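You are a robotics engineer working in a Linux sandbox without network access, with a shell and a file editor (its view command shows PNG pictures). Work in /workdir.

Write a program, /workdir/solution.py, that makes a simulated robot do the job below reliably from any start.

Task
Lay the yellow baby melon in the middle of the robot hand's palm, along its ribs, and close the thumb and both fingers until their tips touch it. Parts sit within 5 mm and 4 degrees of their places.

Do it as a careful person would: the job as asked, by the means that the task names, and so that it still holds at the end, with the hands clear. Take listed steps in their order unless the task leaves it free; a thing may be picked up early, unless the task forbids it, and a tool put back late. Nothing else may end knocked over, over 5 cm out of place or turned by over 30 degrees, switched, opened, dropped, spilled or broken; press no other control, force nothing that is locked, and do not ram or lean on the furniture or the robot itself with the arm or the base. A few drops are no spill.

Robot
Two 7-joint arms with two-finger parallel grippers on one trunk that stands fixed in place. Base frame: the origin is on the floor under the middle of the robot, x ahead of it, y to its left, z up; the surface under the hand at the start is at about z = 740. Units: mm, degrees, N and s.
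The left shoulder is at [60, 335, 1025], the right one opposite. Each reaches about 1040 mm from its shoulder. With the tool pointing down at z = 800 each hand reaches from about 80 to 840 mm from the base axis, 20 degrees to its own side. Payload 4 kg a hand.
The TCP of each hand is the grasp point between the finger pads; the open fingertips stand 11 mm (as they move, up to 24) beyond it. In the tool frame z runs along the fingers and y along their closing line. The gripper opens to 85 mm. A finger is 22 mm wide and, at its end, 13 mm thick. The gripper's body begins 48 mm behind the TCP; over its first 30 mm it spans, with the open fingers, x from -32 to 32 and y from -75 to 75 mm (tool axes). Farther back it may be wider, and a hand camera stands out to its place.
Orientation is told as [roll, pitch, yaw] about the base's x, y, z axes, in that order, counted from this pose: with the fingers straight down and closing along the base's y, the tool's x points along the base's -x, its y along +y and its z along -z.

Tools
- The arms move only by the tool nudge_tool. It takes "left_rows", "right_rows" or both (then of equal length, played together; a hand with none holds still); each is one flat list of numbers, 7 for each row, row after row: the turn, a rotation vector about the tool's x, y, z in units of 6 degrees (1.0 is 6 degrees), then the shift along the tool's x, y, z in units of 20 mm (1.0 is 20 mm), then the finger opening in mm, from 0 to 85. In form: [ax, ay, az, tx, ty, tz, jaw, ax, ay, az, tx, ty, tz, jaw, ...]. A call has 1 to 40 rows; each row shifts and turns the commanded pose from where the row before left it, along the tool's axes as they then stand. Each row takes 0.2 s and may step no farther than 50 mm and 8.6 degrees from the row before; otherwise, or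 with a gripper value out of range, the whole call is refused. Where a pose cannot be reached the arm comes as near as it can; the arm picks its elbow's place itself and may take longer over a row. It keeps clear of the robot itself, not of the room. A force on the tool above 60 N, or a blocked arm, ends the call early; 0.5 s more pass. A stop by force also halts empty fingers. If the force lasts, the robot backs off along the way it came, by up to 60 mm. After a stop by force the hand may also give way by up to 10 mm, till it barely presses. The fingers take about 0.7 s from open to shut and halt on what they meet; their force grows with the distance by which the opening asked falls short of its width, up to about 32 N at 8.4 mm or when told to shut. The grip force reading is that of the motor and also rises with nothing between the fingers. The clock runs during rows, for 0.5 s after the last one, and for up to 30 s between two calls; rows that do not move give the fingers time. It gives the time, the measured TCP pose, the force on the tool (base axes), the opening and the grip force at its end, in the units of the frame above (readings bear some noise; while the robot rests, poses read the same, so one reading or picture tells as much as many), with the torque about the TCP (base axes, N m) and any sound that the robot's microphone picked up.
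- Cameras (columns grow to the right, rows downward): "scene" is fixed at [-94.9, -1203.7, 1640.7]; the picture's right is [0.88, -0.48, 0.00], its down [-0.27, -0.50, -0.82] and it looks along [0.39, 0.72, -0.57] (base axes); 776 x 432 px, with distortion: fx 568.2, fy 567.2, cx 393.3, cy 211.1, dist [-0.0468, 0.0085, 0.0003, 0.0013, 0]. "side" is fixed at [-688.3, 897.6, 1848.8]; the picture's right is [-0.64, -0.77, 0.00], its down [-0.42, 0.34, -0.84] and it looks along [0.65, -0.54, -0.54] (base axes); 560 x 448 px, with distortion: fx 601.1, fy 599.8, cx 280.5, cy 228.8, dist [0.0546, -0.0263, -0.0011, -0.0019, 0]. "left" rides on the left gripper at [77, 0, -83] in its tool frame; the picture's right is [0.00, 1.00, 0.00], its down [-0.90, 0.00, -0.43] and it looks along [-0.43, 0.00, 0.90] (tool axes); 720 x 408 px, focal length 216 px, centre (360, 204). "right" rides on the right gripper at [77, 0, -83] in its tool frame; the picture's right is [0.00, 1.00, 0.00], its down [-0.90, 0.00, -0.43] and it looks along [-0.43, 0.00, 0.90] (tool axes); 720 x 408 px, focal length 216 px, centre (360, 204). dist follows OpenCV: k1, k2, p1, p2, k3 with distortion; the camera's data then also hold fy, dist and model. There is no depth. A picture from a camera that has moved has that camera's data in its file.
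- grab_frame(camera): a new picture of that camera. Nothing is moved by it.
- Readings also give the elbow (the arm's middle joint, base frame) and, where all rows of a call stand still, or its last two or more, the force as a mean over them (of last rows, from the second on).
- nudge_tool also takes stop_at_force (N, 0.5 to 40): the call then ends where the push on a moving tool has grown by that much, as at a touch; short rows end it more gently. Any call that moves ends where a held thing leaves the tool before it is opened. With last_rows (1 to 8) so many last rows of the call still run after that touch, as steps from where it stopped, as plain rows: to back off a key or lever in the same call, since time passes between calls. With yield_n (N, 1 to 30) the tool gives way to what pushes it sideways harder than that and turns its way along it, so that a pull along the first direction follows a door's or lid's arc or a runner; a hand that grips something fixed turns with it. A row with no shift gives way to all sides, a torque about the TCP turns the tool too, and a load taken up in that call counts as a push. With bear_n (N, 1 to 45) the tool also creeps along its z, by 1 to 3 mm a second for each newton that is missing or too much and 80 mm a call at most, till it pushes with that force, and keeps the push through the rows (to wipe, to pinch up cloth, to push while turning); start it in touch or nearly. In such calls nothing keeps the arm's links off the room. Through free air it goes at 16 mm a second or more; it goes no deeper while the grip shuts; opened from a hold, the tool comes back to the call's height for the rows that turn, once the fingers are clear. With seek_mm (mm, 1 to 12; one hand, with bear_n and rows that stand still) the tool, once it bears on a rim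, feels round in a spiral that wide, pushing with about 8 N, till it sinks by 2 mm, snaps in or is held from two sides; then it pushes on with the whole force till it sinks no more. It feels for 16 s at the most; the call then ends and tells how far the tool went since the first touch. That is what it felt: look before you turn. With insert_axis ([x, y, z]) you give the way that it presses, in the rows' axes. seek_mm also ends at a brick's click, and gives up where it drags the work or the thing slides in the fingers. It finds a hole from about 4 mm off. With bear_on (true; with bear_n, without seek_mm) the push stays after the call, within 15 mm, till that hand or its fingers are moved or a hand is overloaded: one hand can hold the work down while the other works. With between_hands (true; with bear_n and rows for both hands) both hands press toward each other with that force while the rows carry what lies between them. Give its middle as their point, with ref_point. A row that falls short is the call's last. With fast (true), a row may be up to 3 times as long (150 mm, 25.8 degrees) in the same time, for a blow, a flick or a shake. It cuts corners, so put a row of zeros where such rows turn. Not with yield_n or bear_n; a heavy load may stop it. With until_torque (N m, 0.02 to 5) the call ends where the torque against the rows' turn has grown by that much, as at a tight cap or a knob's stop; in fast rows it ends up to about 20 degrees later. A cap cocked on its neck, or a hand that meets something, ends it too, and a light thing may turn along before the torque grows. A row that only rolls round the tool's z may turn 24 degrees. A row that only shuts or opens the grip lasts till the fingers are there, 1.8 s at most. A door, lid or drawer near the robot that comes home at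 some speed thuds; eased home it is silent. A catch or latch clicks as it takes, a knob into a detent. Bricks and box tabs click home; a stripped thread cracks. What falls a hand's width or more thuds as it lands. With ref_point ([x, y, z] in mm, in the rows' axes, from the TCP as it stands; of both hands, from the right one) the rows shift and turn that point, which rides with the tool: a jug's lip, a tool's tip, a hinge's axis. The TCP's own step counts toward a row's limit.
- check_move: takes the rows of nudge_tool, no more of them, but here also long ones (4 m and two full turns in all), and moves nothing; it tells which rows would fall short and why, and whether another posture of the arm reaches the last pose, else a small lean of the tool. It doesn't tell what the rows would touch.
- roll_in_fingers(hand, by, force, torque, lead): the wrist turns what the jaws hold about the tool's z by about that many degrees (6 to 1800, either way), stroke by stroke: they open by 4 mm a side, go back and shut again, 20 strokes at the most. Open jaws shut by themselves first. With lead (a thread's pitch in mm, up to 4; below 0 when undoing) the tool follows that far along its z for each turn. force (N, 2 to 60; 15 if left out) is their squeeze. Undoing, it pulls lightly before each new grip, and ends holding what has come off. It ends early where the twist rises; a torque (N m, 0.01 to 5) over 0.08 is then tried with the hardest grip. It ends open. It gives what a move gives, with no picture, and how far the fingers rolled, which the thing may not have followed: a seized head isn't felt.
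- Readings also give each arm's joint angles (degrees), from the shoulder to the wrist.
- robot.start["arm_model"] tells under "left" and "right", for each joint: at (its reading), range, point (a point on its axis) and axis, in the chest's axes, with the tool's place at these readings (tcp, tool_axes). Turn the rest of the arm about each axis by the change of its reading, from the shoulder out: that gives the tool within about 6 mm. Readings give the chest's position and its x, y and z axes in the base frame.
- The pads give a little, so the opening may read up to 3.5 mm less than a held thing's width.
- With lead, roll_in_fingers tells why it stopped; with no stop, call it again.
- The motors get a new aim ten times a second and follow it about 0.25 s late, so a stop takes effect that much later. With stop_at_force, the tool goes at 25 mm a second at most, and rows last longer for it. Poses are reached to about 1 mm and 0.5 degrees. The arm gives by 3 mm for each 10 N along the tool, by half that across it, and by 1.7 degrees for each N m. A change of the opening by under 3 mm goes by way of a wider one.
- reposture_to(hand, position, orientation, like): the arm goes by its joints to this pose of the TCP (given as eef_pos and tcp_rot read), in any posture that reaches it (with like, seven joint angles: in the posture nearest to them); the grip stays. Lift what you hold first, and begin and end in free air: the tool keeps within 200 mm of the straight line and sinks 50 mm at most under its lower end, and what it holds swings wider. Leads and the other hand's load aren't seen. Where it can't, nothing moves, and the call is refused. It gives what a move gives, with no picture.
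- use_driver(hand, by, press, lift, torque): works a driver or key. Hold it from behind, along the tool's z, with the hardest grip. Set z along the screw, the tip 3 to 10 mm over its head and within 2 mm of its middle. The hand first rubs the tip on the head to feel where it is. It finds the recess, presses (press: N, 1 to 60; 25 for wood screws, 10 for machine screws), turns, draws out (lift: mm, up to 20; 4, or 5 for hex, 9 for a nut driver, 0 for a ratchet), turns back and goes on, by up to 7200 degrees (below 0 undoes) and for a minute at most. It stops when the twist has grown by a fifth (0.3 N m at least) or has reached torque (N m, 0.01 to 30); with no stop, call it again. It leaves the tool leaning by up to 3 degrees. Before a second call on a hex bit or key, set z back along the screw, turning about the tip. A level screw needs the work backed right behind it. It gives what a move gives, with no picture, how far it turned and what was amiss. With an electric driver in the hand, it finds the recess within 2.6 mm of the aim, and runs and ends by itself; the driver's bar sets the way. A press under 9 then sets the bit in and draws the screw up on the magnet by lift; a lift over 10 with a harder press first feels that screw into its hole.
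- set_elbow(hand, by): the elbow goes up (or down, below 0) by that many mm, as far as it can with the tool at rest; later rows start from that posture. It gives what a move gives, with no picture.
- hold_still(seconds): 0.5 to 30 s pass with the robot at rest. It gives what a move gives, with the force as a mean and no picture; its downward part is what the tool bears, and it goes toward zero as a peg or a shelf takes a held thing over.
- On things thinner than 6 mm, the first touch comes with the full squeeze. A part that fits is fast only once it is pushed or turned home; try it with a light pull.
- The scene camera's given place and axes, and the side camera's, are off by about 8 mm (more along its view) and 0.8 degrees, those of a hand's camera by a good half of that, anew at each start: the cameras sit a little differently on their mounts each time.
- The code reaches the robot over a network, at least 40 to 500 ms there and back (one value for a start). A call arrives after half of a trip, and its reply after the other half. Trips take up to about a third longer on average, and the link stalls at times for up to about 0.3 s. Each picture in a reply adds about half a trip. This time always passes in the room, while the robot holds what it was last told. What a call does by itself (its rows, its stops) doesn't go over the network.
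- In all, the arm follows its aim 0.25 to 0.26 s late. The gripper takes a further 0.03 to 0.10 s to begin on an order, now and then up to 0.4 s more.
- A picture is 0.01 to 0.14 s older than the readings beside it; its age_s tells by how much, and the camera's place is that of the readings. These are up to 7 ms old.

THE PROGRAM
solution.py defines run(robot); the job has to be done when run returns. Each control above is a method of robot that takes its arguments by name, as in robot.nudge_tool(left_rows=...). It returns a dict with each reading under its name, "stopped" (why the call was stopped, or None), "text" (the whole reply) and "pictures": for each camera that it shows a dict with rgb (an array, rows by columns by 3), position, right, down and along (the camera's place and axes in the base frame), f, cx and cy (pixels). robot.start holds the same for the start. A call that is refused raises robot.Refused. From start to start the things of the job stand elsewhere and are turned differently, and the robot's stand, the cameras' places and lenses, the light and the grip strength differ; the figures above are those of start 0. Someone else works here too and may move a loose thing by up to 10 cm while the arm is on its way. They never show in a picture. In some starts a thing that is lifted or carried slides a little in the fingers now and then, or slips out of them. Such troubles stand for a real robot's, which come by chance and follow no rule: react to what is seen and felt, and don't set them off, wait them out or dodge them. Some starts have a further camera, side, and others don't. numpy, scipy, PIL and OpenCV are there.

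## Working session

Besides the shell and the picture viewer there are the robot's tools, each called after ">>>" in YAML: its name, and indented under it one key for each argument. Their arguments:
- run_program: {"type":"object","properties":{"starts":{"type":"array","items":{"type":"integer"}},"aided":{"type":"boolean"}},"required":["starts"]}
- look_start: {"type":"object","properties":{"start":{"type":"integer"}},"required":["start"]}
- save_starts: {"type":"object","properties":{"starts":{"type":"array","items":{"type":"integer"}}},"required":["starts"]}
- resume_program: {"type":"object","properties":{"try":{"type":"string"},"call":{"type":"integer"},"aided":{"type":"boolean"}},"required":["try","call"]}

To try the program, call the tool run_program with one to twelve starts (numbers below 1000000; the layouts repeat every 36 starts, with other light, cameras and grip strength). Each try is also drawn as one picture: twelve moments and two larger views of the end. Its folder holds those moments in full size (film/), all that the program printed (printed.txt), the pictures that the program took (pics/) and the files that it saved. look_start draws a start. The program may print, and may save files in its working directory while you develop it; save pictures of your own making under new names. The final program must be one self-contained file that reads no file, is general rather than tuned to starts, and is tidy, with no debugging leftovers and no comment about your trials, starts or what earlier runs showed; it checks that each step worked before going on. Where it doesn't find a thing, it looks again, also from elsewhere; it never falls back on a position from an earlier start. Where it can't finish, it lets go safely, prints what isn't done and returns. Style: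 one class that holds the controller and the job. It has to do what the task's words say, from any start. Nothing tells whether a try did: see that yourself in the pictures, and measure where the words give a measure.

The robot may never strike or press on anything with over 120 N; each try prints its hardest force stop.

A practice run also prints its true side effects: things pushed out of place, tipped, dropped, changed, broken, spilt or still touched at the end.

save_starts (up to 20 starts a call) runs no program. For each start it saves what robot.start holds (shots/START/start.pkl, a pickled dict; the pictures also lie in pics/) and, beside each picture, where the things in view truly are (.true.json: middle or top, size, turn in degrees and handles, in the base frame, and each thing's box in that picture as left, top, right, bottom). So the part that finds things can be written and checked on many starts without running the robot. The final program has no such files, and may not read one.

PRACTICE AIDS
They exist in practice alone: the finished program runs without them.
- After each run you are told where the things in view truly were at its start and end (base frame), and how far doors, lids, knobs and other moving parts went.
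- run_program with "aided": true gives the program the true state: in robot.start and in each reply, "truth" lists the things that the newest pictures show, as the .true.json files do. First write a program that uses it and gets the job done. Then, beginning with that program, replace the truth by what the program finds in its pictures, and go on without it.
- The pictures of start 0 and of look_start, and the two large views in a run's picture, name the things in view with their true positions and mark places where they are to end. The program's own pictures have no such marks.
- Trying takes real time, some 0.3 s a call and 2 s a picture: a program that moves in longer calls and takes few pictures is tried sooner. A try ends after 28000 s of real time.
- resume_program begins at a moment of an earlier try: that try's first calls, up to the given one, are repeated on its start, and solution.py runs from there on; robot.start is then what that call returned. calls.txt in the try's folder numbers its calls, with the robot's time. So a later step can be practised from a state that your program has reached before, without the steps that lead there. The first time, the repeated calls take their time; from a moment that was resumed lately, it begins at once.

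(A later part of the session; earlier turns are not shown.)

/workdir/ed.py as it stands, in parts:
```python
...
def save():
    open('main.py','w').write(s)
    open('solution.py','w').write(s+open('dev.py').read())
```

>>> run_program:
  starts: [168,169,170,171,172,173,174,175,176,177,178,179]

```text
start 168: the program ran to its end; ended at 266 s after 139 calls; force stops 0; side effects: none; picture: runs/025_start168/film.png
truly, at the start (base frame, mm): baby melon middle [468.0, 21.0, 766.0], turned 84.0 degrees; robot back finger middle [387.0, -200.0, 826.0], turned to -0.0 degrees (shut 0.0, open 96.0); robot front finger middle [352.0, -200.0, 826.0], turned to -0.0 degrees (shut 0.0, open 96.0); leaflet middle [607.0, -377.0, 873.0], turned -83.0 degrees; robot thumb middle [370.0, -40.0, 826.0], turned to -0.0 degrees (shut 0.0, open 96.0); melon rest middle [316.0, 45.0, 744.0], turned -87.0 degrees
truly, at the end (base frame, mm): baby melon middle [369.0, -121.0, 850.0], turned 180.0 degrees; leaflet middle [607.0, -377.0, 873.0], turned -83.0 degrees; robot front finger middle [352.0, -162.0, 851.0], turned to 80.0 degrees (shut 0.0, open 96.0); robot back finger middle [387.0, -162.0, 851.0], turned to 80.4 degrees (shut 0.0, open 96.0)
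truly, parts that move: robot back finger turns from 0 (shut) to 96 (open) degrees: -0 at the start, -0 to 80.6 on the way, 80.4 at the end; robot front finger turns from 0 (shut) to 96 (open) degrees: -0 at the start, -0 to 80.1 on the way, 80 at the end; robot thumb turns from 0 (shut) to 96 (open) degrees: -0 at the start, -0 to 81.7 on the way, 81.5 at the end
The melon lies in the palm, and the thumb and both fingers touch it.

start 169: the program ran to its end; ended at 294 s after 161 calls; force stops 0; side effects: none; picture: runs/025_start169/film.png
truly, at the start (base frame, mm): baby melon middle [335.0, 67.0, 767.0], turned -68.0 degrees; robot back finger middle [437.0, -200.0, 826.0], turned to -0.0 degrees (shut 0.0, open 96.0); robot front finger middle [402.0, -200.0, 826.0], turned to -0.0 degrees (shut 0.0, open 96.0); robot thumb middle [420.0, -40.0, 826.0], turned to -0.0 degrees (shut 0.0, open 96.0); leaflet middle [715.0, -301.0, 873.0], turned -93.0 degrees; melon rest middle [390.0, 130.0, 744.0], turned -90.0 degrees
truly, at the end (base frame, mm): baby melon middle [422.0, -121.0, 851.0], turned -180.0 degrees; robot front finger middle [402.0, -161.0, 851.0], turned to 80.8 degrees (shut 0.0, open 96.0); robot back finger middle [437.0, -162.0, 851.0], turned to 80.2 degrees (shut 0.0, open 96.0)
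truly, parts that move: robot back finger turns from 0 (shut) to 96 (open) degrees: -0 at the start, -0 to 80.4 on the way, 80.2 at the end; robot front finger turns from 0 (shut) to 96 (open) degrees: -0 at the start, -0 to 81 on the way, 80.8 at the end; robot thumb turns from 0 (shut) to 96 (open) degrees: -0 at the start, -0 to 81.2 on the way, 81.1 at the end
The melon is not where it was.
The melon lies in the palm, and the thumb and both fingers touch it.

start 170: the program ran to its end; ended at 332 s after 171 calls; force stops 0; side effects: none; picture: runs/025_start170/film.png
truly, at the start (base frame, mm): baby melon middle [330.0, 124.0, 767.0], turned -14.0 degrees; robot front finger middle [402.0, -250.0, 826.0], turned to -0.0 degrees (shut 0.0, open 96.0); robot back finger middle [437.0, -250.0, 826.0], turned to -0.0 degrees (shut 0.0, open 96.0); robot thumb middle [420.0, -90.0, 826.0], turned to -0.0 degrees (shut 0.0, open 96.0); melon rest middle [390.0, 80.0, 744.0], turned -90.0 degrees; leaflet middle [725.0, -326.0, 873.0], turned -84.0 degrees
truly, at the end (base frame, mm): baby melon middle [419.0, -171.0, 851.0], turned 1.0 degrees; robot front finger middle [402.0, -212.0, 851.0], turned to 80.1 degrees (shut 0.0, open 96.0); robot back finger middle [437.0, -211.0, 851.0], turned to 81.0 degrees (shut 0.0, open 96.0); robot thumb middle [420.0, -129.0, 851.0], turned to 81.1 degrees (shut 0.0, open 96.0)
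truly, parts that move: robot front finger turns from 0 (shut) to 96 (open) degrees: -0 at the start, -0 to 80.4 on the way, 80.1 at the end; robot back finger turns from 0 (shut) to 96 (open) degrees: -0 at the start, -0 to 81.3 on the way, 81 at the end; robot thumb turns from 0 (shut) to 96 (open) degrees: -0 at the start, -0 to 81.2 on the way, 81.1 at the end
The melon does not lie right in the palm yet.
The melon lies in the palm, and the thumb and both fingers touch it.

start 171: the program ran to its end; ended at 331 s after 144 calls; force stops 0; side effects: none; picture: runs/025_start171/film.png
truly, at the start (base frame, mm): baby melon middle [259.0, 143.0, 767.0], turned -97.0 degrees; robot back finger middle [387.0, -200.0, 826.0], turned to -0.0 degrees (shut 0.0, open 96.0); robot front finger middle [352.0, -200.0, 826.0], turned to -0.0 degrees (shut 0.0, open 96.0); robot thumb middle [370.0, -40.0, 826.0], turned to -0.0 degrees (shut 0.0, open 96.0); melon rest middle [340.0, 130.0, 744.0], turned -90.0 degrees
truly, at the end (base frame, mm): baby melon middle [370.0, -120.0, 851.0], turned 180.0 degrees; robot front finger middle [352.0, -161.0, 851.0], turned to 81.2 degrees (shut 0.0, open 96.0); robot back finger middle [387.0, -161.0, 851.0], turned to 81.1 degrees (shut 0.0, open 96.0)
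truly, parts that move: robot back finger turns from 0 (shut) to 96 (open) degrees: -0 at the start, -0 to 81.4 on the way, 81.1 at the end; robot front finger turns from 0 (shut) to 96 (open) degrees: -0 at the start, -0 to 81.3 on the way, 81.2 at the end; robot thumb turns from 0 (shut) to 96 (open) degrees: -0 at the start, -0 to 80.9 on the way, 80.4 at the end
The melon lies in the palm, and the thumb and both fingers touch it.

start 172: the program ran to its end; ended at 311 s after 161 calls; force stops 0; side effects: none; picture: runs/025_start172/film.png
truly, at the start (base frame, mm): baby melon middle [300.0, 162.0, 767.0], turned -97.0 degrees; robot thumb middle [420.0, -90.0, 826.0], turned to -0.0 degrees (shut 0.0, open 96.0); robot back finger middle [437.0, -250.0, 826.0], turned to -0.0 degrees (shut 0.0, open 96.0); robot front finger middle [402.0, -250.0, 826.0], turned to -0.0 degrees (shut 0.0, open 96.0); melon rest middle [390.0, 80.0, 744.0], turned -90.0 degrees; leaflet middle [623.0, -364.0, 873.0], turned -79.0 degrees
truly, at the end (base frame, mm): baby melon middle [420.0, -170.0, 851.0], turned -180.0 degrees; robot front finger middle [402.0, -211.0, 851.0], turned to 81.2 degrees (shut 0.0, open 96.0); robot back finger middle [437.0, -211.0, 851.0], turned to 81.2 degrees (shut 0.0, open 96.0); leaflet middle [623.0, -364.0, 873.0], turned -79.0 degrees; robot thumb middle [420.0, -129.0, 851.0], turned to 80.3 degrees (shut 0.0, open 96.0)
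truly, parts that move: robot thumb turns from 0 (shut) to 96 (open) degrees: -0 at the start, -0 to 80.4 on the way, 80.3 at the end; robot back finger turns from 0 (shut) to 96 (open) degrees: -0 at the start, -0 to 81.4 on the way, 81.2 at the end; robot front finger turns from 0 (shut) to 96 (open) degrees: -0 at the start, -0 to 81.4 on the way, 81.2 at the end
The melon is not where it was.
The melon lies in the palm, and the thumb and both fingers touch it.

start 173: the program ran to its end; ended at 265 s after 138 calls; force stops 0; side effects: none; picture: runs/025_start173/film.png
truly, at the start (base frame, mm): baby melon middle [566.0, 19.0, 767.0], turned -27.0 degrees; robot back finger middle [487.0, -250.0, 826.0], turned to -0.0 degrees (shut 0.0, open 96.0); robot front finger middle [452.0, -250.0, 826.0], turned to -0.0 degrees (shut 0.0, open 96.0); robot thumb middle [470.0, -90.0, 826.0], turned to -0.0 degrees (shut 0.0, open 96.0); melon rest middle [440.0, 80.0, 744.0], turned -90.0 degrees; leaflet middle [724.0, -320.0, 873.0], turned -110.0 degrees
truly, at the end (base frame, mm): baby melon middle [470.0, -171.0, 851.0], turned 1.0 degrees; robot front finger middle [452.0, -212.0, 851.0], turned to 80.2 degrees (shut 0.0, open 96.0); robot back finger middle [487.0, -211.0, 851.0], turned to 80.7 degrees (shut 0.0, open 96.0); robot thumb middle [470.0, -129.0, 851.0], turned to 81.2 degrees (shut 0.0, open 96.0)
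truly, parts that move: robot back finger turns from 0 (shut) to 96 (open) degrees: -0 at the start, -0 to 80.8 on the way, 80.7 at the end; robot front finger turns from 0 (shut) to 96 (open) degrees: -0 at the start, -0 to 80.2 on the way, 80.2 at the end; robot thumb turns from 0 (shut) to 96 (open) degrees: -0 at the start, -0 to 81.7 on the way, 81.2 at the end
The melon lies in the palm, and the thumb and both fingers touch it.

start 174: the program ran to its end; ended at 289 s after 142 calls; force stops 0; side effects: none; picture: runs/025_start174/film.png
truly, at the start (base frame, mm): baby melon middle [356.0, 114.0, 767.0], turned -109.0 degrees; robot back finger middle [438.0, -100.0, 826.0], turned to -0.0 degrees (shut 0.0, open 96.0); robot front finger middle [403.0, -100.0, 826.0], turned to -0.0 degrees (shut 0.0, open 96.0); robot thumb middle [420.0, 60.0, 826.0], turned to -0.0 degrees (shut 0.0, open 96.0); melon rest middle [390.0, 230.0, 744.0], turned -90.0 degrees; leaflet middle [703.0, -161.0, 873.0], turned -72.0 degrees
truly, at the end (base frame, mm): baby melon middle [420.0, -20.0, 851.0], turned 0.0 degrees; melon rest middle [390.0, 230.0, 744.0], turned -90.0 degrees
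truly, parts that move: robot back finger turns from 0 (shut) to 96 (open) degrees: -0 at the start, -0 to 80.9 on the way, 80.7 at the end; robot front finger turns from 0 (shut) to 96 (open) degrees: -0 at the start, -0 to 80.5 on the way, 80.4 at the end; robot thumb turns from 0 (shut) to 96 (open) degrees: -0 at the start, -0 to 81.3 on the way, 81.1 at the end
The melon lies in the palm, and the thumb and both fingers touch it.

start 175: the program ran to its end; ended at 284 s after 139 calls; force stops 0; side effects: none; picture: runs/025_start175/film.png
truly, at the start (base frame, mm): baby melon middle [486.0, 306.0, 767.0], turned 66.0 degrees; robot back finger middle [437.0, -100.0, 826.0], turned to -0.0 degrees (shut 0.0, open 96.0); robot front finger middle [402.0, -100.0, 826.0], turned to -0.0 degrees (shut 0.0, open 96.0); robot thumb middle [420.0, 60.0, 826.0], turned to -0.0 degrees (shut 0.0, open 96.0); leaflet middle [669.0, -196.0, 873.0], turned -102.0 degrees; melon rest middle [390.0, 230.0, 744.0], turned -90.0 degrees
truly, at the end (base frame, mm): baby melon middle [420.0, -19.0, 851.0], turned 0.0 degrees; melon rest middle [390.0, 230.0, 744.0], turned -90.0 degrees
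truly, parts that move: robot back finger turns from 0 (shut) to 96 (open) degrees: -0 at the start, -0 to 81.6 on the way, 81.5 at the end; robot front finger turns from 0 (shut) to 96 (open) degrees: -0 at the start, -0 to 81.3 on the way, 81.3 at the end; robot thumb turns from 0 (shut) to 96 (open) degrees: -0 at the start, -0 to 80.8 on the way, 80.2 at the end
The melon lies in the palm, and the thumb and both fingers touch it.

start 176: the program ran to its end; ended at 270 s after 137 calls; force stops 0; side effects: none; picture: runs/025_start176/film.png
truly, at the start (base frame, mm): baby melon middle [427.0, 160.0, 766.0], turned 148.0 degrees; robot back finger middle [437.0, -150.0, 826.0], turned to -0.0 degrees (shut 0.0, open 96.0); robot front finger middle [402.0, -150.0, 826.0], turned to -0.0 degrees (shut 0.0, open 96.0); leaflet middle [626.0, -223.0, 873.0], turned -96.0 degrees; robot thumb middle [420.0, 10.0, 826.0], turned to -0.0 degrees (shut 0.0, open 96.0); melon rest middle [325.0, 82.0, 744.0], turned -88.0 degrees
truly, at the end (base frame, mm): baby melon middle [422.0, -71.0, 850.0], turned 180.0 degrees; robot front finger middle [402.0, -111.0, 851.0], turned to 80.9 degrees (shut 0.0, open 96.0); robot back finger middle [437.0, -112.0, 851.0], turned to 80.2 degrees (shut 0.0, open 96.0)
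truly, parts that move: robot back finger turns from 0 (shut) to 96 (open) degrees: -0 at the start, -0 to 80.3 on the way, 80.2 at the end; robot front finger turns from 0 (shut) to 96 (open) degrees: -0 at the start, -0 to 81 on the way, 80.9 at the end; robot thumb turns from 0 (shut) to 96 (open) degrees: -0 at the start, -0 to 81.4 on the way, 81.2 at the end
The melon lies in the palm, and the thumb and both fingers touch it.

start 177: the program ran to its end; ended at 278 s after 141 calls; force stops 0; side effects: none; picture: runs/025_start177/film.png
truly, at the start (base frame, mm): baby melon middle [501.0, 95.0, 767.0], turned -56.0 degrees; robot back finger middle [387.0, -250.0, 826.0], turned to -0.0 degrees (shut 0.0, open 96.0); robot front finger middle [352.0, -250.0, 826.0], turned to -0.0 degrees (shut 0.0, open 96.0); robot thumb middle [370.0, -90.0, 826.0], turned to -0.0 degrees (shut 0.0, open 96.0); leaflet middle [620.0, -469.0, 873.0], turned -103.0 degrees; melon rest middle [340.0, 80.0, 744.0], turned -90.0 degrees
truly, at the end (base frame, mm): baby melon middle [369.0, -170.0, 851.0], turned 0.0 degrees; robot front finger middle [352.0, -211.0, 851.0], turned to 80.9 degrees (shut 0.0, open 96.0); robot back finger middle [387.0, -211.0, 851.0], turned to 81.4 degrees (shut 0.0, open 96.0); leaflet middle [620.0, -469.0, 873.0], turned -103.0 degrees; robot thumb middle [370.0, -129.0, 851.0], turned to 80.5 degrees (shut 0.0, open 96.0)
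truly, parts that move: robot back finger turns from 0 (shut) to 96 (open) degrees: -0 at the start, -0 to 81.6 on the way, 81.4 at the end; robot front finger turns from 0 (shut) to 96 (open) degrees: -0 at the start, -0 to 81 on the way, 80.9 at the end; robot thumb turns from 0 (shut) to 96 (open) degrees: -0 at the start, -0 to 81 on the way, 80.5 at the end
The melon lies in the palm, and the thumb and both fingers touch it.

start 178: the program ran to its end; ended at 264 s after 130 calls; force stops 0; side effects: none; picture: runs/025_start178/film.png
truly, at the start (base frame, mm): baby melon middle [629.0, 39.0, 767.0], turned -128.0 degrees; robot front finger middle [452.0, -200.0, 826.0], turned to -0.0 degrees (shut 0.0, open 96.0); robot back finger middle [487.0, -200.0, 826.0], turned to -0.0 degrees (shut 0.0, open 96.0); melon rest middle [440.0, 130.0, 744.0], turned -90.0 degrees; robot thumb middle [470.0, -40.0, 826.0], turned to -0.0 degrees (shut 0.0, open 96.0); leaflet middle [726.0, -297.0, 873.0], turned -72.0 degrees
truly, at the end (base frame, mm): baby melon middle [472.0, -121.0, 851.0], turned 180.0 degrees; robot front finger middle [452.0, -161.0, 851.0], turned to 80.6 degrees (shut 0.0, open 96.0); robot back finger middle [487.0, -162.0, 851.0], turned to 79.9 degrees (shut 0.0, open 96.0)
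truly, parts that move: robot front finger turns from 0 (shut) to 96 (open) degrees: -0 at the start, -0 to 80.8 on the way, 80.6 at the end; robot back finger turns from 0 (shut) to 96 (open) degrees: -0 at the start, -0 to 80 on the way, 79.9 at the end; robot thumb turns from 0 (shut) to 96 (open) degrees: -0 at the start, -0 to 81.7 on the way, 81.4 at the end
The melon lies in the palm, and the thumb and both fingers touch it.

start 179: the program ran to its end; ended at 278 s after 139 calls; force stops 0; side effects: none; picture: runs/025_start179/film.png
truly, at the start (base frame, mm): baby melon middle [672.0, 35.0, 766.0], turned 49.0 degrees; robot front finger middle [453.0, -200.0, 826.0], turned to -0.0 degrees (shut 0.0, open 96.0); robot back finger middle [488.0, -200.0, 826.0], turned to -0.0 degrees (shut 0.0, open 96.0); robot thumb middle [470.0, -40.0, 826.0], turned to -0.0 degrees (shut 0.0, open 96.0); melon rest middle [567.0, 82.0, 744.0], turned -78.0 degrees; leaflet middle [707.0, -419.0, 873.0], turned -89.0 degrees
truly, at the end (base frame, mm): baby melon middle [468.0, -120.0, 850.0], turned 0.0 degrees; robot front finger middle [453.0, -161.0, 851.0], turned to 80.6 degrees (shut 0.0, open 96.0); robot back finger middle [488.0, -161.0, 851.0], turned to 81.4 degrees (shut 0.0, open 96.0)
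truly, parts that move: robot front finger turns from 0 (shut) to 96 (open) degrees: -0 at the start, -0 to 80.7 on the way, 80.6 at the end; robot back finger turns from 0 (shut) to 96 (open) degrees: -0 at the start, -0 to 81.7 on the way, 81.4 at the end; robot thumb turns from 0 (shut) to 96 (open) degrees: -0 at the start, -0 to 80.6 on the way, 80.4 at the end
The melon lies in the palm, and the thumb and both fingers touch it.
```

```bash
cd /workdir && python - <<'E'
import glob,numpy as np,cv2
from PIL import Image, ImageDraw
rows=[]
for d in ['023_start155','024_start166','025_start178']:
    fs=sorted(glob.glob(f'runs/{d}/pics/*.png'))[-3:]
    row=[]
    for f in fs:
        im=np.array(Image.open(f).convert('RGB')); r,g,b=np.moveaxis(im.astype(int),-1,0)
        m=((r-b>90)&(r>150)).astype(np.uint8); m[:, :250]=0; m[:,470:]=0; m[260:]=0
        y,x=np.nonzero(m); cx,cy=int(np.median(x)),int(np.median(y))
        c=np.pad(im,((80,80),(80,80),(0,0)))[cy:cy+160,cx:cx+160]
        row.append(cv2.resize(c,(480,480),interpolation=cv2.INTER_CUBIC))
    rows.append(np.hstack(row))
Image.fromarray(np.vstack(rows)).save('endviews.png')
E
```

```text
(no output)
```

View /workdir/endviews.png

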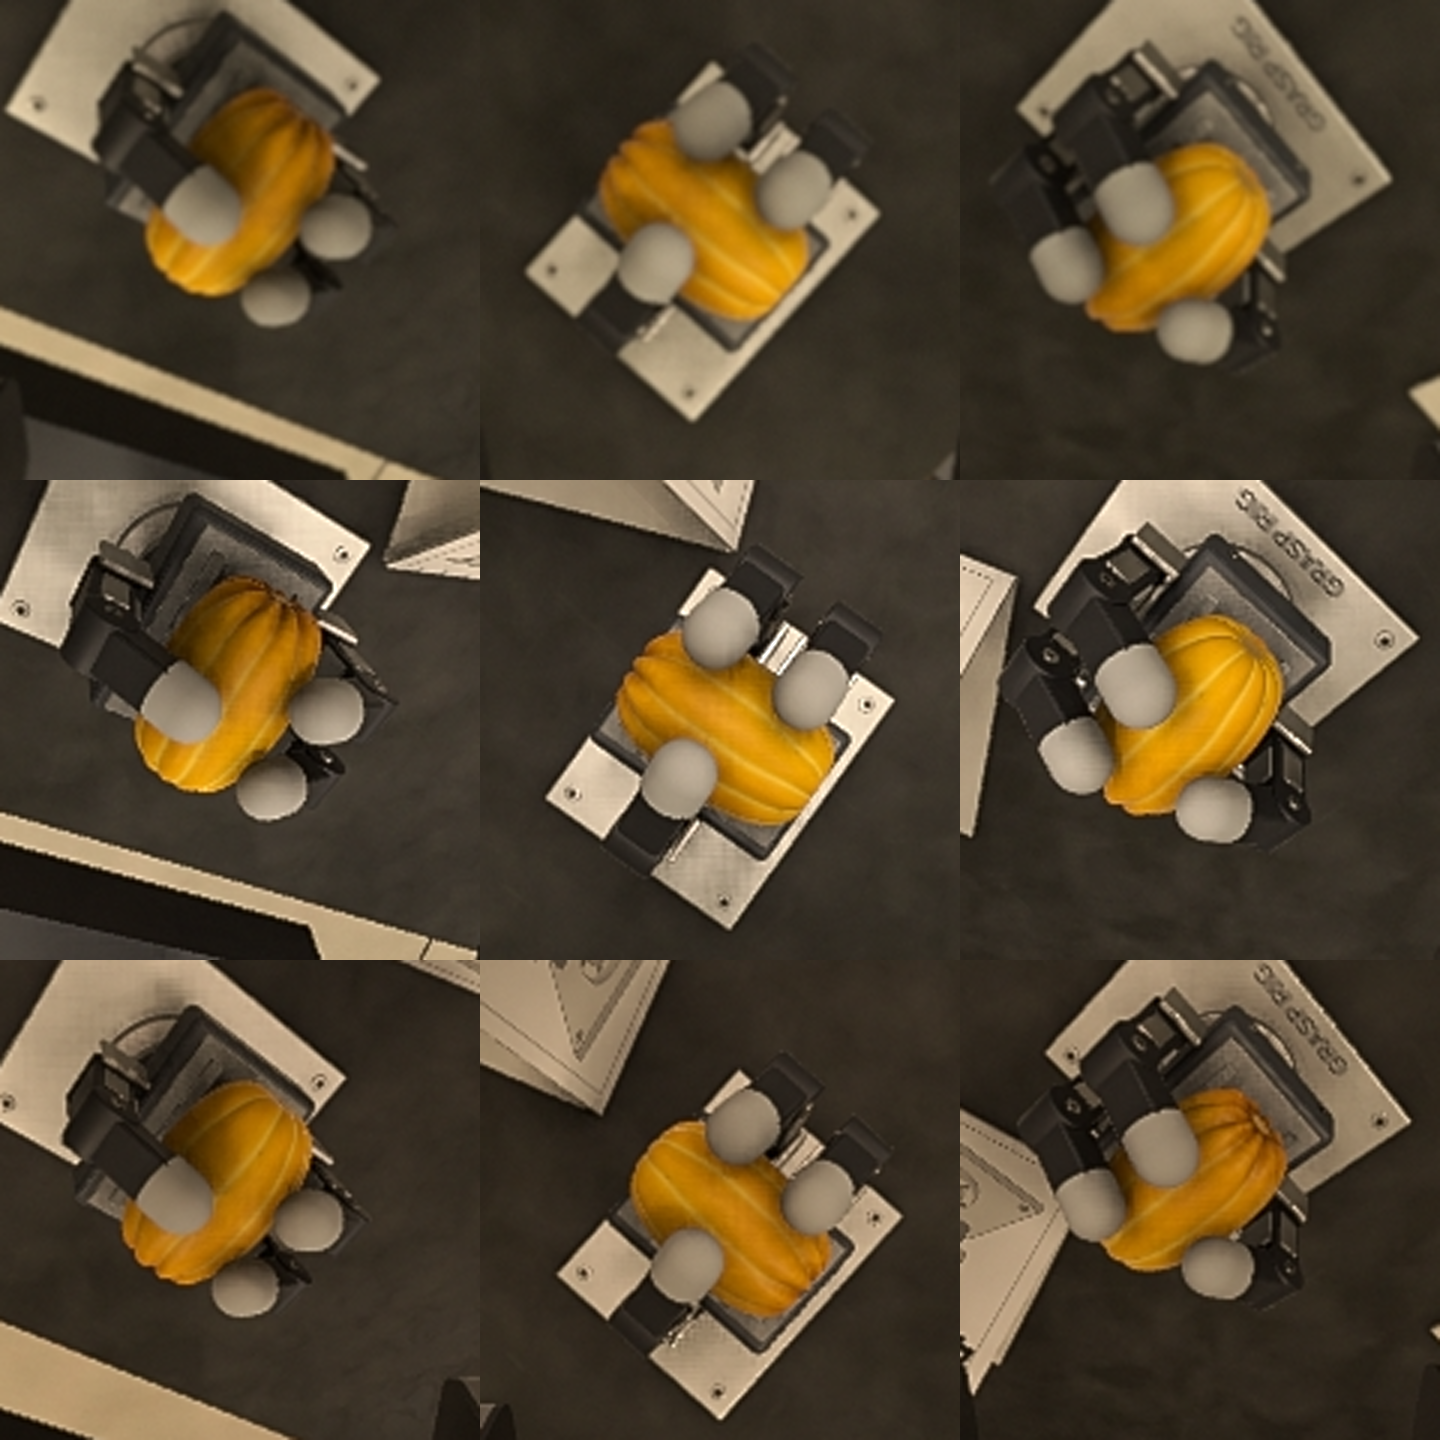

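>>> run_program:
  starts: [1003,5417,20988,73412,118205,250019,333331,480777,561234,702468,845001,999983]

```text
start 1003: the program ran to its end; ended at 312 s after 141 calls; force stops 0; side effects: none; picture: runs/026_start1003/film.png
truly, at the start (base frame, mm): baby melon middle [486.0, 306.0, 767.0], turned 66.0 degrees; robot thumb middle [420.0, 60.0, 826.0], turned to -0.0 degrees (shut 0.0, open 96.0); robot front finger middle [402.0, -100.0, 826.0], turned to -0.0 degrees (shut 0.0, open 96.0); robot back finger middle [437.0, -100.0, 826.0], turned to -0.0 degrees (shut 0.0, open 96.0); melon rest middle [390.0, 230.0, 744.0], turned -90.0 degrees
truly, at the end (base frame, mm): baby melon middle [420.0, -21.0, 851.0], turned 1.0 degrees; melon rest middle [390.0, 230.0, 744.0], turned -90.0 degrees
truly, parts that move: robot thumb turns from 0 (shut) to 96 (open) degrees: -0 at the start, -0 to 81.6 on the way, 81.6 at the end; robot front finger turns from 0 (shut) to 96 (open) degrees: -0 at the start, -0 to 80.3 on the way, 80 at the end; robot back finger turns from 0 (shut) to 96 (open) degrees: -0 at the start, -0 to 80.4 on the way, 80.1 at the end
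The melon lies in the palm, and the thumb and both fingers touch it.

start 5417: the program ran to its end; ended at 265 s after 136 calls; force stops 0; side effects: none; picture: runs/026_start5417/film.png
truly, at the start (base frame, mm): baby melon middle [487.0, 218.0, 767.0], turned -29.0 degrees; robot back finger middle [438.0, -200.0, 826.0], turned to -0.0 degrees (shut 0.0, open 96.0); robot front finger middle [403.0, -200.0, 826.0], turned to -0.0 degrees (shut 0.0, open 96.0); robot thumb middle [420.0, -40.0, 826.0], turned to -0.0 degrees (shut 0.0, open 96.0); melon rest middle [361.0, 123.0, 744.0], turned -63.0 degrees; leaflet middle [633.0, -382.0, 873.0], turned -97.0 degrees
truly, at the end (base frame, mm): baby melon middle [418.0, -121.0, 851.0], turned 1.0 degrees; robot front finger middle [403.0, -161.0, 851.0], turned to 80.2 degrees (shut 0.0, open 96.0); leaflet middle [633.0, -382.0, 873.0], turned -97.0 degrees; robot back finger middle [438.0, -161.0, 851.0], turned to 81.0 degrees (shut 0.0, open 96.0)
truly, parts that move: robot back finger turns from 0 (shut) to 96 (open) degrees: -0 at the start, -0 to 81.1 on the way, 81 at the end; robot front finger turns from 0 (shut) to 96 (open) degrees: -0 at the start, -0 to 80.2 on the way, 80.2 at the end; robot thumb turns from 0 (shut) to 96 (open) degrees: -0 at the start, -0 to 81.6 on the way, 81.3 at the end
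The melon lies in the palm, and the thumb and both fingers touch it.

start 20988: the program ran to its end; ended at 287 s after 145 calls; force stops 0; side effects: none; picture: runs/026_start20988/film.png
truly, at the start (base frame, mm): baby melon middle [455.0, 258.0, 767.0], turned -44.0 degrees; robot thumb middle [370.0, -40.0, 826.0], turned to -0.0 degrees (shut 0.0, open 96.0); robot back finger middle [387.0, -200.0, 826.0], turned to -0.0 degrees (shut 0.0, open 96.0); robot front finger middle [352.0, -200.0, 826.0], turned to -0.0 degrees (shut 0.0, open 96.0); melon rest middle [340.0, 130.0, 744.0], turned -90.0 degrees
truly, at the end (base frame, mm): baby melon middle [369.0, -121.0, 851.0], turned 0.0 degrees; robot front finger middle [352.0, -162.0, 851.0], turned to 79.9 degrees (shut 0.0, open 96.0); robot back finger middle [387.0, -161.0, 851.0], turned to 80.5 degrees (shut 0.0, open 96.0); leaflet middle [673.0, -474.0, 873.0], turned -91.0 degrees
truly, parts that move: robot thumb turns from 0 (shut) to 96 (open) degrees: -0 at the start, -0 to 81.7 on the way, 81.4 at the end; robot back finger turns from 0 (shut) to 96 (open) degrees: -0 at the start, -0 to 80.9 on the way, 80.5 at the end; robot front finger turns from 0 (shut) to 96 (open) degrees: -0 at the start, -0 to 80.2 on the way, 79.9 at the end
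The melon lies in the palm, and the thumb and both fingers touch it.

start 73412: the program ran to its end; ended at 307 s after 130 calls; force stops 0; side effects: none; picture: runs/026_start73412/film.png
truly, at the start (base frame, mm): baby melon middle [369.0, -43.0, 767.0], turned 118.0 degrees; robot back finger middle [487.0, -300.0, 826.0], turned to -0.0 degrees (shut 0.0, open 96.0); robot front finger middle [452.0, -300.0, 826.0], turned to -0.0 degrees (shut 0.0, open 96.0); robot thumb middle [470.0, -140.0, 826.0], turned to -0.0 degrees (shut 0.0, open 96.0); melon rest middle [440.0, 30.0, 744.0], turned -90.0 degrees; leaflet middle [788.0, -522.0, 873.0], turned -90.0 degrees
truly, at the end (base frame, mm): baby melon middle [469.0, -219.0, 851.0], turned 1.0 degrees; robot front finger middle [452.0, -261.0, 851.0], turned to 81.2 degrees (shut 0.0, open 96.0); robot back finger middle [487.0, -261.0, 851.0], turned to 81.8 degrees (shut 0.0, open 96.0); robot thumb middle [470.0, -178.0, 851.0], turned to 80.0 degrees (shut 0.0, open 96.0)
truly, parts that move: robot back finger turns from 0 (shut) to 96 (open) degrees: -0 at the start, -0 to 82 on the way, 81.8 at the end; robot front finger turns from 0 (shut) to 96 (open) degrees: -0 at the start, -0 to 81.3 on the way, 81.2 at the end; robot thumb turns from 0 (shut) to 96 (open) degrees: -0 at the start, -0 to 80.4 on the way, 80 at the end
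The melon lies in the palm, and the thumb and both fingers touch it.

start 118205: the program ran to its end; ended at 314 s after 137 calls; force stops 0; side effects: none; picture: runs/026_start118205/film.png
truly, at the start (base frame, mm): baby melon middle [487.0, 218.0, 767.0], turned -29.0 degrees; robot back finger middle [437.0, -200.0, 826.0], turned to -0.0 degrees (shut 0.0, open 96.0); robot front finger middle [402.0, -200.0, 826.0], turned to -0.0 degrees (shut 0.0, open 96.0); robot thumb middle [420.0, -40.0, 826.0], turned to -0.0 degrees (shut 0.0, open 96.0); leaflet middle [633.0, -382.0, 873.0], turned -97.0 degrees; melon rest middle [361.0, 122.0, 744.0], turned -63.0 degrees
truly, at the end (base frame, mm): baby melon middle [419.0, -120.0, 851.0], turned 1.0 degrees; robot front finger middle [402.0, -161.0, 851.0], turned to 80.6 degrees (shut 0.0, open 96.0); leaflet middle [633.0, -382.0, 873.0], turned -97.0 degrees; robot back finger middle [437.0, -161.0, 851.0], turned to 81.0 degrees (shut 0.0, open 96.0)
truly, parts that move: robot back finger turns from 0 (shut) to 96 (open) degrees: -0 at the start, -0 to 81.2 on the way, 81 at the end; robot front finger turns from 0 (shut) to 96 (open) degrees: -0 at the start, -0 to 80.7 on the way, 80.6 at the end; robot thumb turns from 0 (shut) to 96 (open) degrees: -0 at the start, -0 to 81.6 on the way, 81.1 at the end
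The melon lies in the palm, and the thumb and both fingers touch it.

start 250019: the program ran to its end; ended at 266 s after 133 calls; force stops 0; side effects: none; picture: runs/026_start250019/film.png
truly, at the start (base frame, mm): baby melon middle [672.0, 35.0, 766.0], turned 49.0 degrees; robot front finger middle [452.0, -200.0, 826.0], turned to -0.0 degrees (shut 0.0, open 96.0); robot back finger middle [487.0, -200.0, 826.0], turned to -0.0 degrees (shut 0.0, open 96.0); robot thumb middle [470.0, -40.0, 826.0], turned to -0.0 degrees (shut 0.0, open 96.0); melon rest middle [567.0, 82.0, 744.0], turned -78.0 degrees
truly, at the end (base frame, mm): baby melon middle [470.0, -120.0, 850.0], turned 0.0 degrees; robot front finger middle [452.0, -161.0, 851.0], turned to 80.8 degrees (shut 0.0, open 96.0); robot back finger middle [487.0, -161.0, 851.0], turned to 80.9 degrees (shut 0.0, open 96.0)
truly, parts that move: robot front finger turns from 0 (shut) to 96 (open) degrees: -0 at the start, -0 to 80.9 on the way, 80.8 at the end; robot back finger turns from 0 (shut) to 96 (open) degrees: -0 at the start, -0 to 81.1 on the way, 80.9 at the end; robot thumb turns from 0 (shut) to 96 (open) degrees: -0 at the start, -0 to 80.7 on the way, 80.6 at the end
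The melon lies in the palm, and the thumb and both fingers touch it.

start 333331: the program ran to its end; ended at 289 s after 138 calls; force stops 0; side effects: none; picture: runs/026_start333331/film.png
truly, at the start (base frame, mm): baby melon middle [251.0, 206.0, 767.0], turned 78.0 degrees; robot thumb middle [370.0, 10.0, 826.0], turned to -0.0 degrees (shut 0.0, open 96.0); robot back finger middle [387.0, -150.0, 826.0], turned to -0.0 degrees (shut 0.0, open 96.0); robot front finger middle [352.0, -150.0, 826.0], turned to -0.0 degrees (shut 0.0, open 96.0); melon rest middle [340.0, 180.0, 744.0], turned -90.0 degrees
truly, at the end (base frame, mm): baby melon middle [369.0, -69.0, 851.0], turned 1.0 degrees; leaflet middle [647.0, -315.0, 873.0], turned -88.0 degrees; robot front finger middle [352.0, -111.0, 851.0], turned to 80.9 degrees (shut 0.0, open 96.0); robot back finger middle [387.0, -111.0, 851.0], turned to 81.9 degrees (shut 0.0, open 96.0)
truly, parts that move: robot thumb turns from 0 (shut) to 96 (open) degrees: -0 at the start, -0 to 80.4 on the way, 80.2 at the end; robot back finger turns from 0 (shut) to 96 (open) degrees: -0 at the start, -0 to 82.1 on the way, 81.9 at the end; robot front finger turns from 0 (shut) to 96 (open) degrees: -0 at the start, -0 to 81.1 on the way, 80.9 at the end
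The melon lies in the palm, and the thumb and both fingers touch it.

start 480777: the program ran to its end; ended at 312 s after 160 calls; force stops 0; side effects: none; picture: runs/026_start480777/film.png
truly, at the start (base frame, mm): baby melon middle [501.0, 95.0, 767.0], turned -56.0 degrees; robot back finger middle [387.0, -250.0, 826.0], turned to -0.0 degrees (shut 0.0, open 96.0); robot front finger middle [352.0, -250.0, 826.0], turned to -0.0 degrees (shut 0.0, open 96.0); robot thumb middle [370.0, -90.0, 826.0], turned to -0.0 degrees (shut 0.0, open 96.0); melon rest middle [340.0, 80.0, 744.0], turned -90.0 degrees; leaflet middle [620.0, -469.0, 873.0], turned -103.0 degrees
truly, at the end (base frame, mm): baby melon middle [370.0, -170.0, 851.0], turned 1.0 degrees; robot front finger middle [352.0, -211.0, 851.0], turned to 80.8 degrees (shut 0.0, open 96.0); robot back finger middle [387.0, -211.0, 851.0], turned to 81.0 degrees (shut 0.0, open 96.0); leaflet middle [620.0, -469.0, 873.0], turned -103.0 degrees; robot thumb middle [370.0, -129.0, 851.0], turned to 80.7 degrees (shut 0.0, open 96.0)
truly, parts that move: robot back finger turns from 0 (shut) to 96 (open) degrees: -0 at the start, -0 to 81.2 on the way, 81 at the end; robot front finger turns from 0 (shut) to 96 (open) degrees: -0 at the start, -0 to 80.9 on the way, 80.8 at the end; robot thumb turns from 0 (shut) to 96 (open) degrees: -0 at the start, -0 to 81 on the way, 80.7 at the end
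The melon does not lie right in the palm yet.
The melon lies in the palm, and the thumb and both fingers touch it.

start 561234: the program ran to its end; ended at 279 s after 146 calls; force stops 0; side effects: none; picture: runs/026_start561234/film.png
truly, at the start (base frame, mm): baby melon middle [356.0, 114.0, 767.0], turned -110.0 degrees; robot back finger middle [437.0, -100.0, 826.0], turned to -0.0 degrees (shut 0.0, open 96.0); robot front finger middle [402.0, -100.0, 826.0], turned to -0.0 degrees (shut 0.0, open 96.0); melon rest middle [390.0, 230.0, 744.0], turned -90.0 degrees; robot thumb middle [420.0, 60.0, 826.0], turned to -0.0 degrees (shut 0.0, open 96.0); leaflet middle [703.0, -161.0, 873.0], turned -72.0 degrees
truly, at the end (base frame, mm): baby melon middle [421.0, -19.0, 851.0], turned 0.0 degrees; melon rest middle [390.0, 230.0, 744.0], turned -90.0 degrees
truly, parts that move: robot back finger turns from 0 (shut) to 96 (open) degrees: -0 at the start, -0 to 81.7 on the way, 81.5 at the end; robot front finger turns from 0 (shut) to 96 (open) degrees: -0 at the start, -0 to 81.8 on the way, 81.6 at the end; robot thumb turns from 0 (shut) to 96 (open) degrees: -0 at the start, -0 to 80.3 on the way, 80.1 at the end
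The melon lies in the palm, and the thumb and both fingers touch it.

start 702468: the program ran to its end; ended at 271 s after 135 calls; force stops 0; side effects: none; picture: runs/026_start702468/film.png
truly, at the start (base frame, mm): baby melon middle [454.0, 258.0, 767.0], turned -44.0 degrees; robot thumb middle [370.0, -40.0, 826.0], turned to -0.0 degrees (shut 0.0, open 96.0); robot back finger middle [388.0, -200.0, 826.0], turned to -0.0 degrees (shut 0.0, open 96.0); robot front finger middle [353.0, -200.0, 826.0], turned to -0.0 degrees (shut 0.0, open 96.0); melon rest middle [340.0, 130.0, 744.0], turned -90.0 degrees
truly, at the end (base frame, mm): baby melon middle [371.0, -119.0, 851.0], turned 0.0 degrees; robot front finger middle [353.0, -161.0, 851.0], turned to 81.2 degrees (shut 0.0, open 96.0); robot back finger middle [388.0, -161.0, 851.0], turned to 81.1 degrees (shut 0.0, open 96.0); leaflet middle [673.0, -473.0, 873.0], turned -91.0 degrees
truly, parts that move: robot thumb turns from 0 (shut) to 96 (open) degrees: -0 at the start, -0 to 80.8 on the way, 80.5 at the end; robot back finger turns from 0 (shut) to 96 (open) degrees: -0 at the start, -0 to 81.2 on the way, 81.1 at the end; robot front finger turns from 0 (shut) to 96 (open) degrees: -0 at the start, -0 to 81.3 on the way, 81.2 at the end
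The melon lies in the palm, and the thumb and both fingers touch it.

start 845001: the program ran to its end; ended at 268 s after 135 calls; force stops 0; side effects: none; picture: runs/026_start845001/film.png
truly, at the start (base frame, mm): baby melon middle [556.0, 148.0, 767.0], turned 44.0 degrees; robot front finger middle [453.0, -150.0, 826.0], turned to -0.0 degrees (shut 0.0, open 96.0); robot back finger middle [488.0, -150.0, 826.0], turned to -0.0 degrees (shut 0.0, open 96.0); robot thumb middle [470.0, 10.0, 826.0], turned to -0.0 degrees (shut 0.0, open 96.0); melon rest middle [440.0, 180.0, 744.0], turned -90.0 degrees
truly, at the end (base frame, mm): baby melon middle [467.0, -69.0, 851.0], turned 0.0 degrees
truly, parts that move: robot front finger turns from 0 (shut) to 96 (open) degrees: -0 at the start, -0 to 81.2 on the way, 80.9 at the end; robot back finger turns from 0 (shut) to 96 (open) degrees: -0 at the start, -0 to 82.4 on the way, 82.1 at the end; robot thumb turns from 0 (shut) to 96 (open) degrees: -0 at the start, -0 to 80.1 on the way, 80.1 at the end
The melon lies in the palm, and the thumb and both fingers touch it.

start 999983: the program ran to its end; ended at 311 s after 136 calls; force stops 0; side effects: none; picture: runs/026_start999983/film.png
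truly, at the start (base frame, mm): baby melon middle [514.0, 126.0, 767.0], turned 65.0 degrees; robot back finger middle [437.0, -150.0, 826.0], turned to -0.0 degrees (shut 0.0, open 96.0); robot front finger middle [402.0, -150.0, 826.0], turned to -0.0 degrees (shut 0.0, open 96.0); robot thumb middle [420.0, 10.0, 826.0], turned to -0.0 degrees (shut 0.0, open 96.0); melon rest middle [390.0, 180.0, 744.0], turned -90.0 degrees
truly, at the end (base frame, mm): baby melon middle [420.0, -70.0, 851.0], turned 0.0 degrees; robot front finger middle [402.0, -111.0, 851.0], turned to 80.9 degrees (shut 0.0, open 96.0)
truly, parts that move: robot back finger turns from 0 (shut) to 96 (open) degrees: -0 at the start, -0 to 81.3 on the way, 81.2 at the end; robot front finger turns from 0 (shut) to 96 (open) degrees: -0 at the start, -0 to 81 on the way, 80.9 at the end; robot thumb turns from 0 (shut) to 96 (open) degrees: -0 at the start, -0 to 81 on the way, 80.6 at the end
The melon lies in the palm, and the thumb and both fingers touch it.
```

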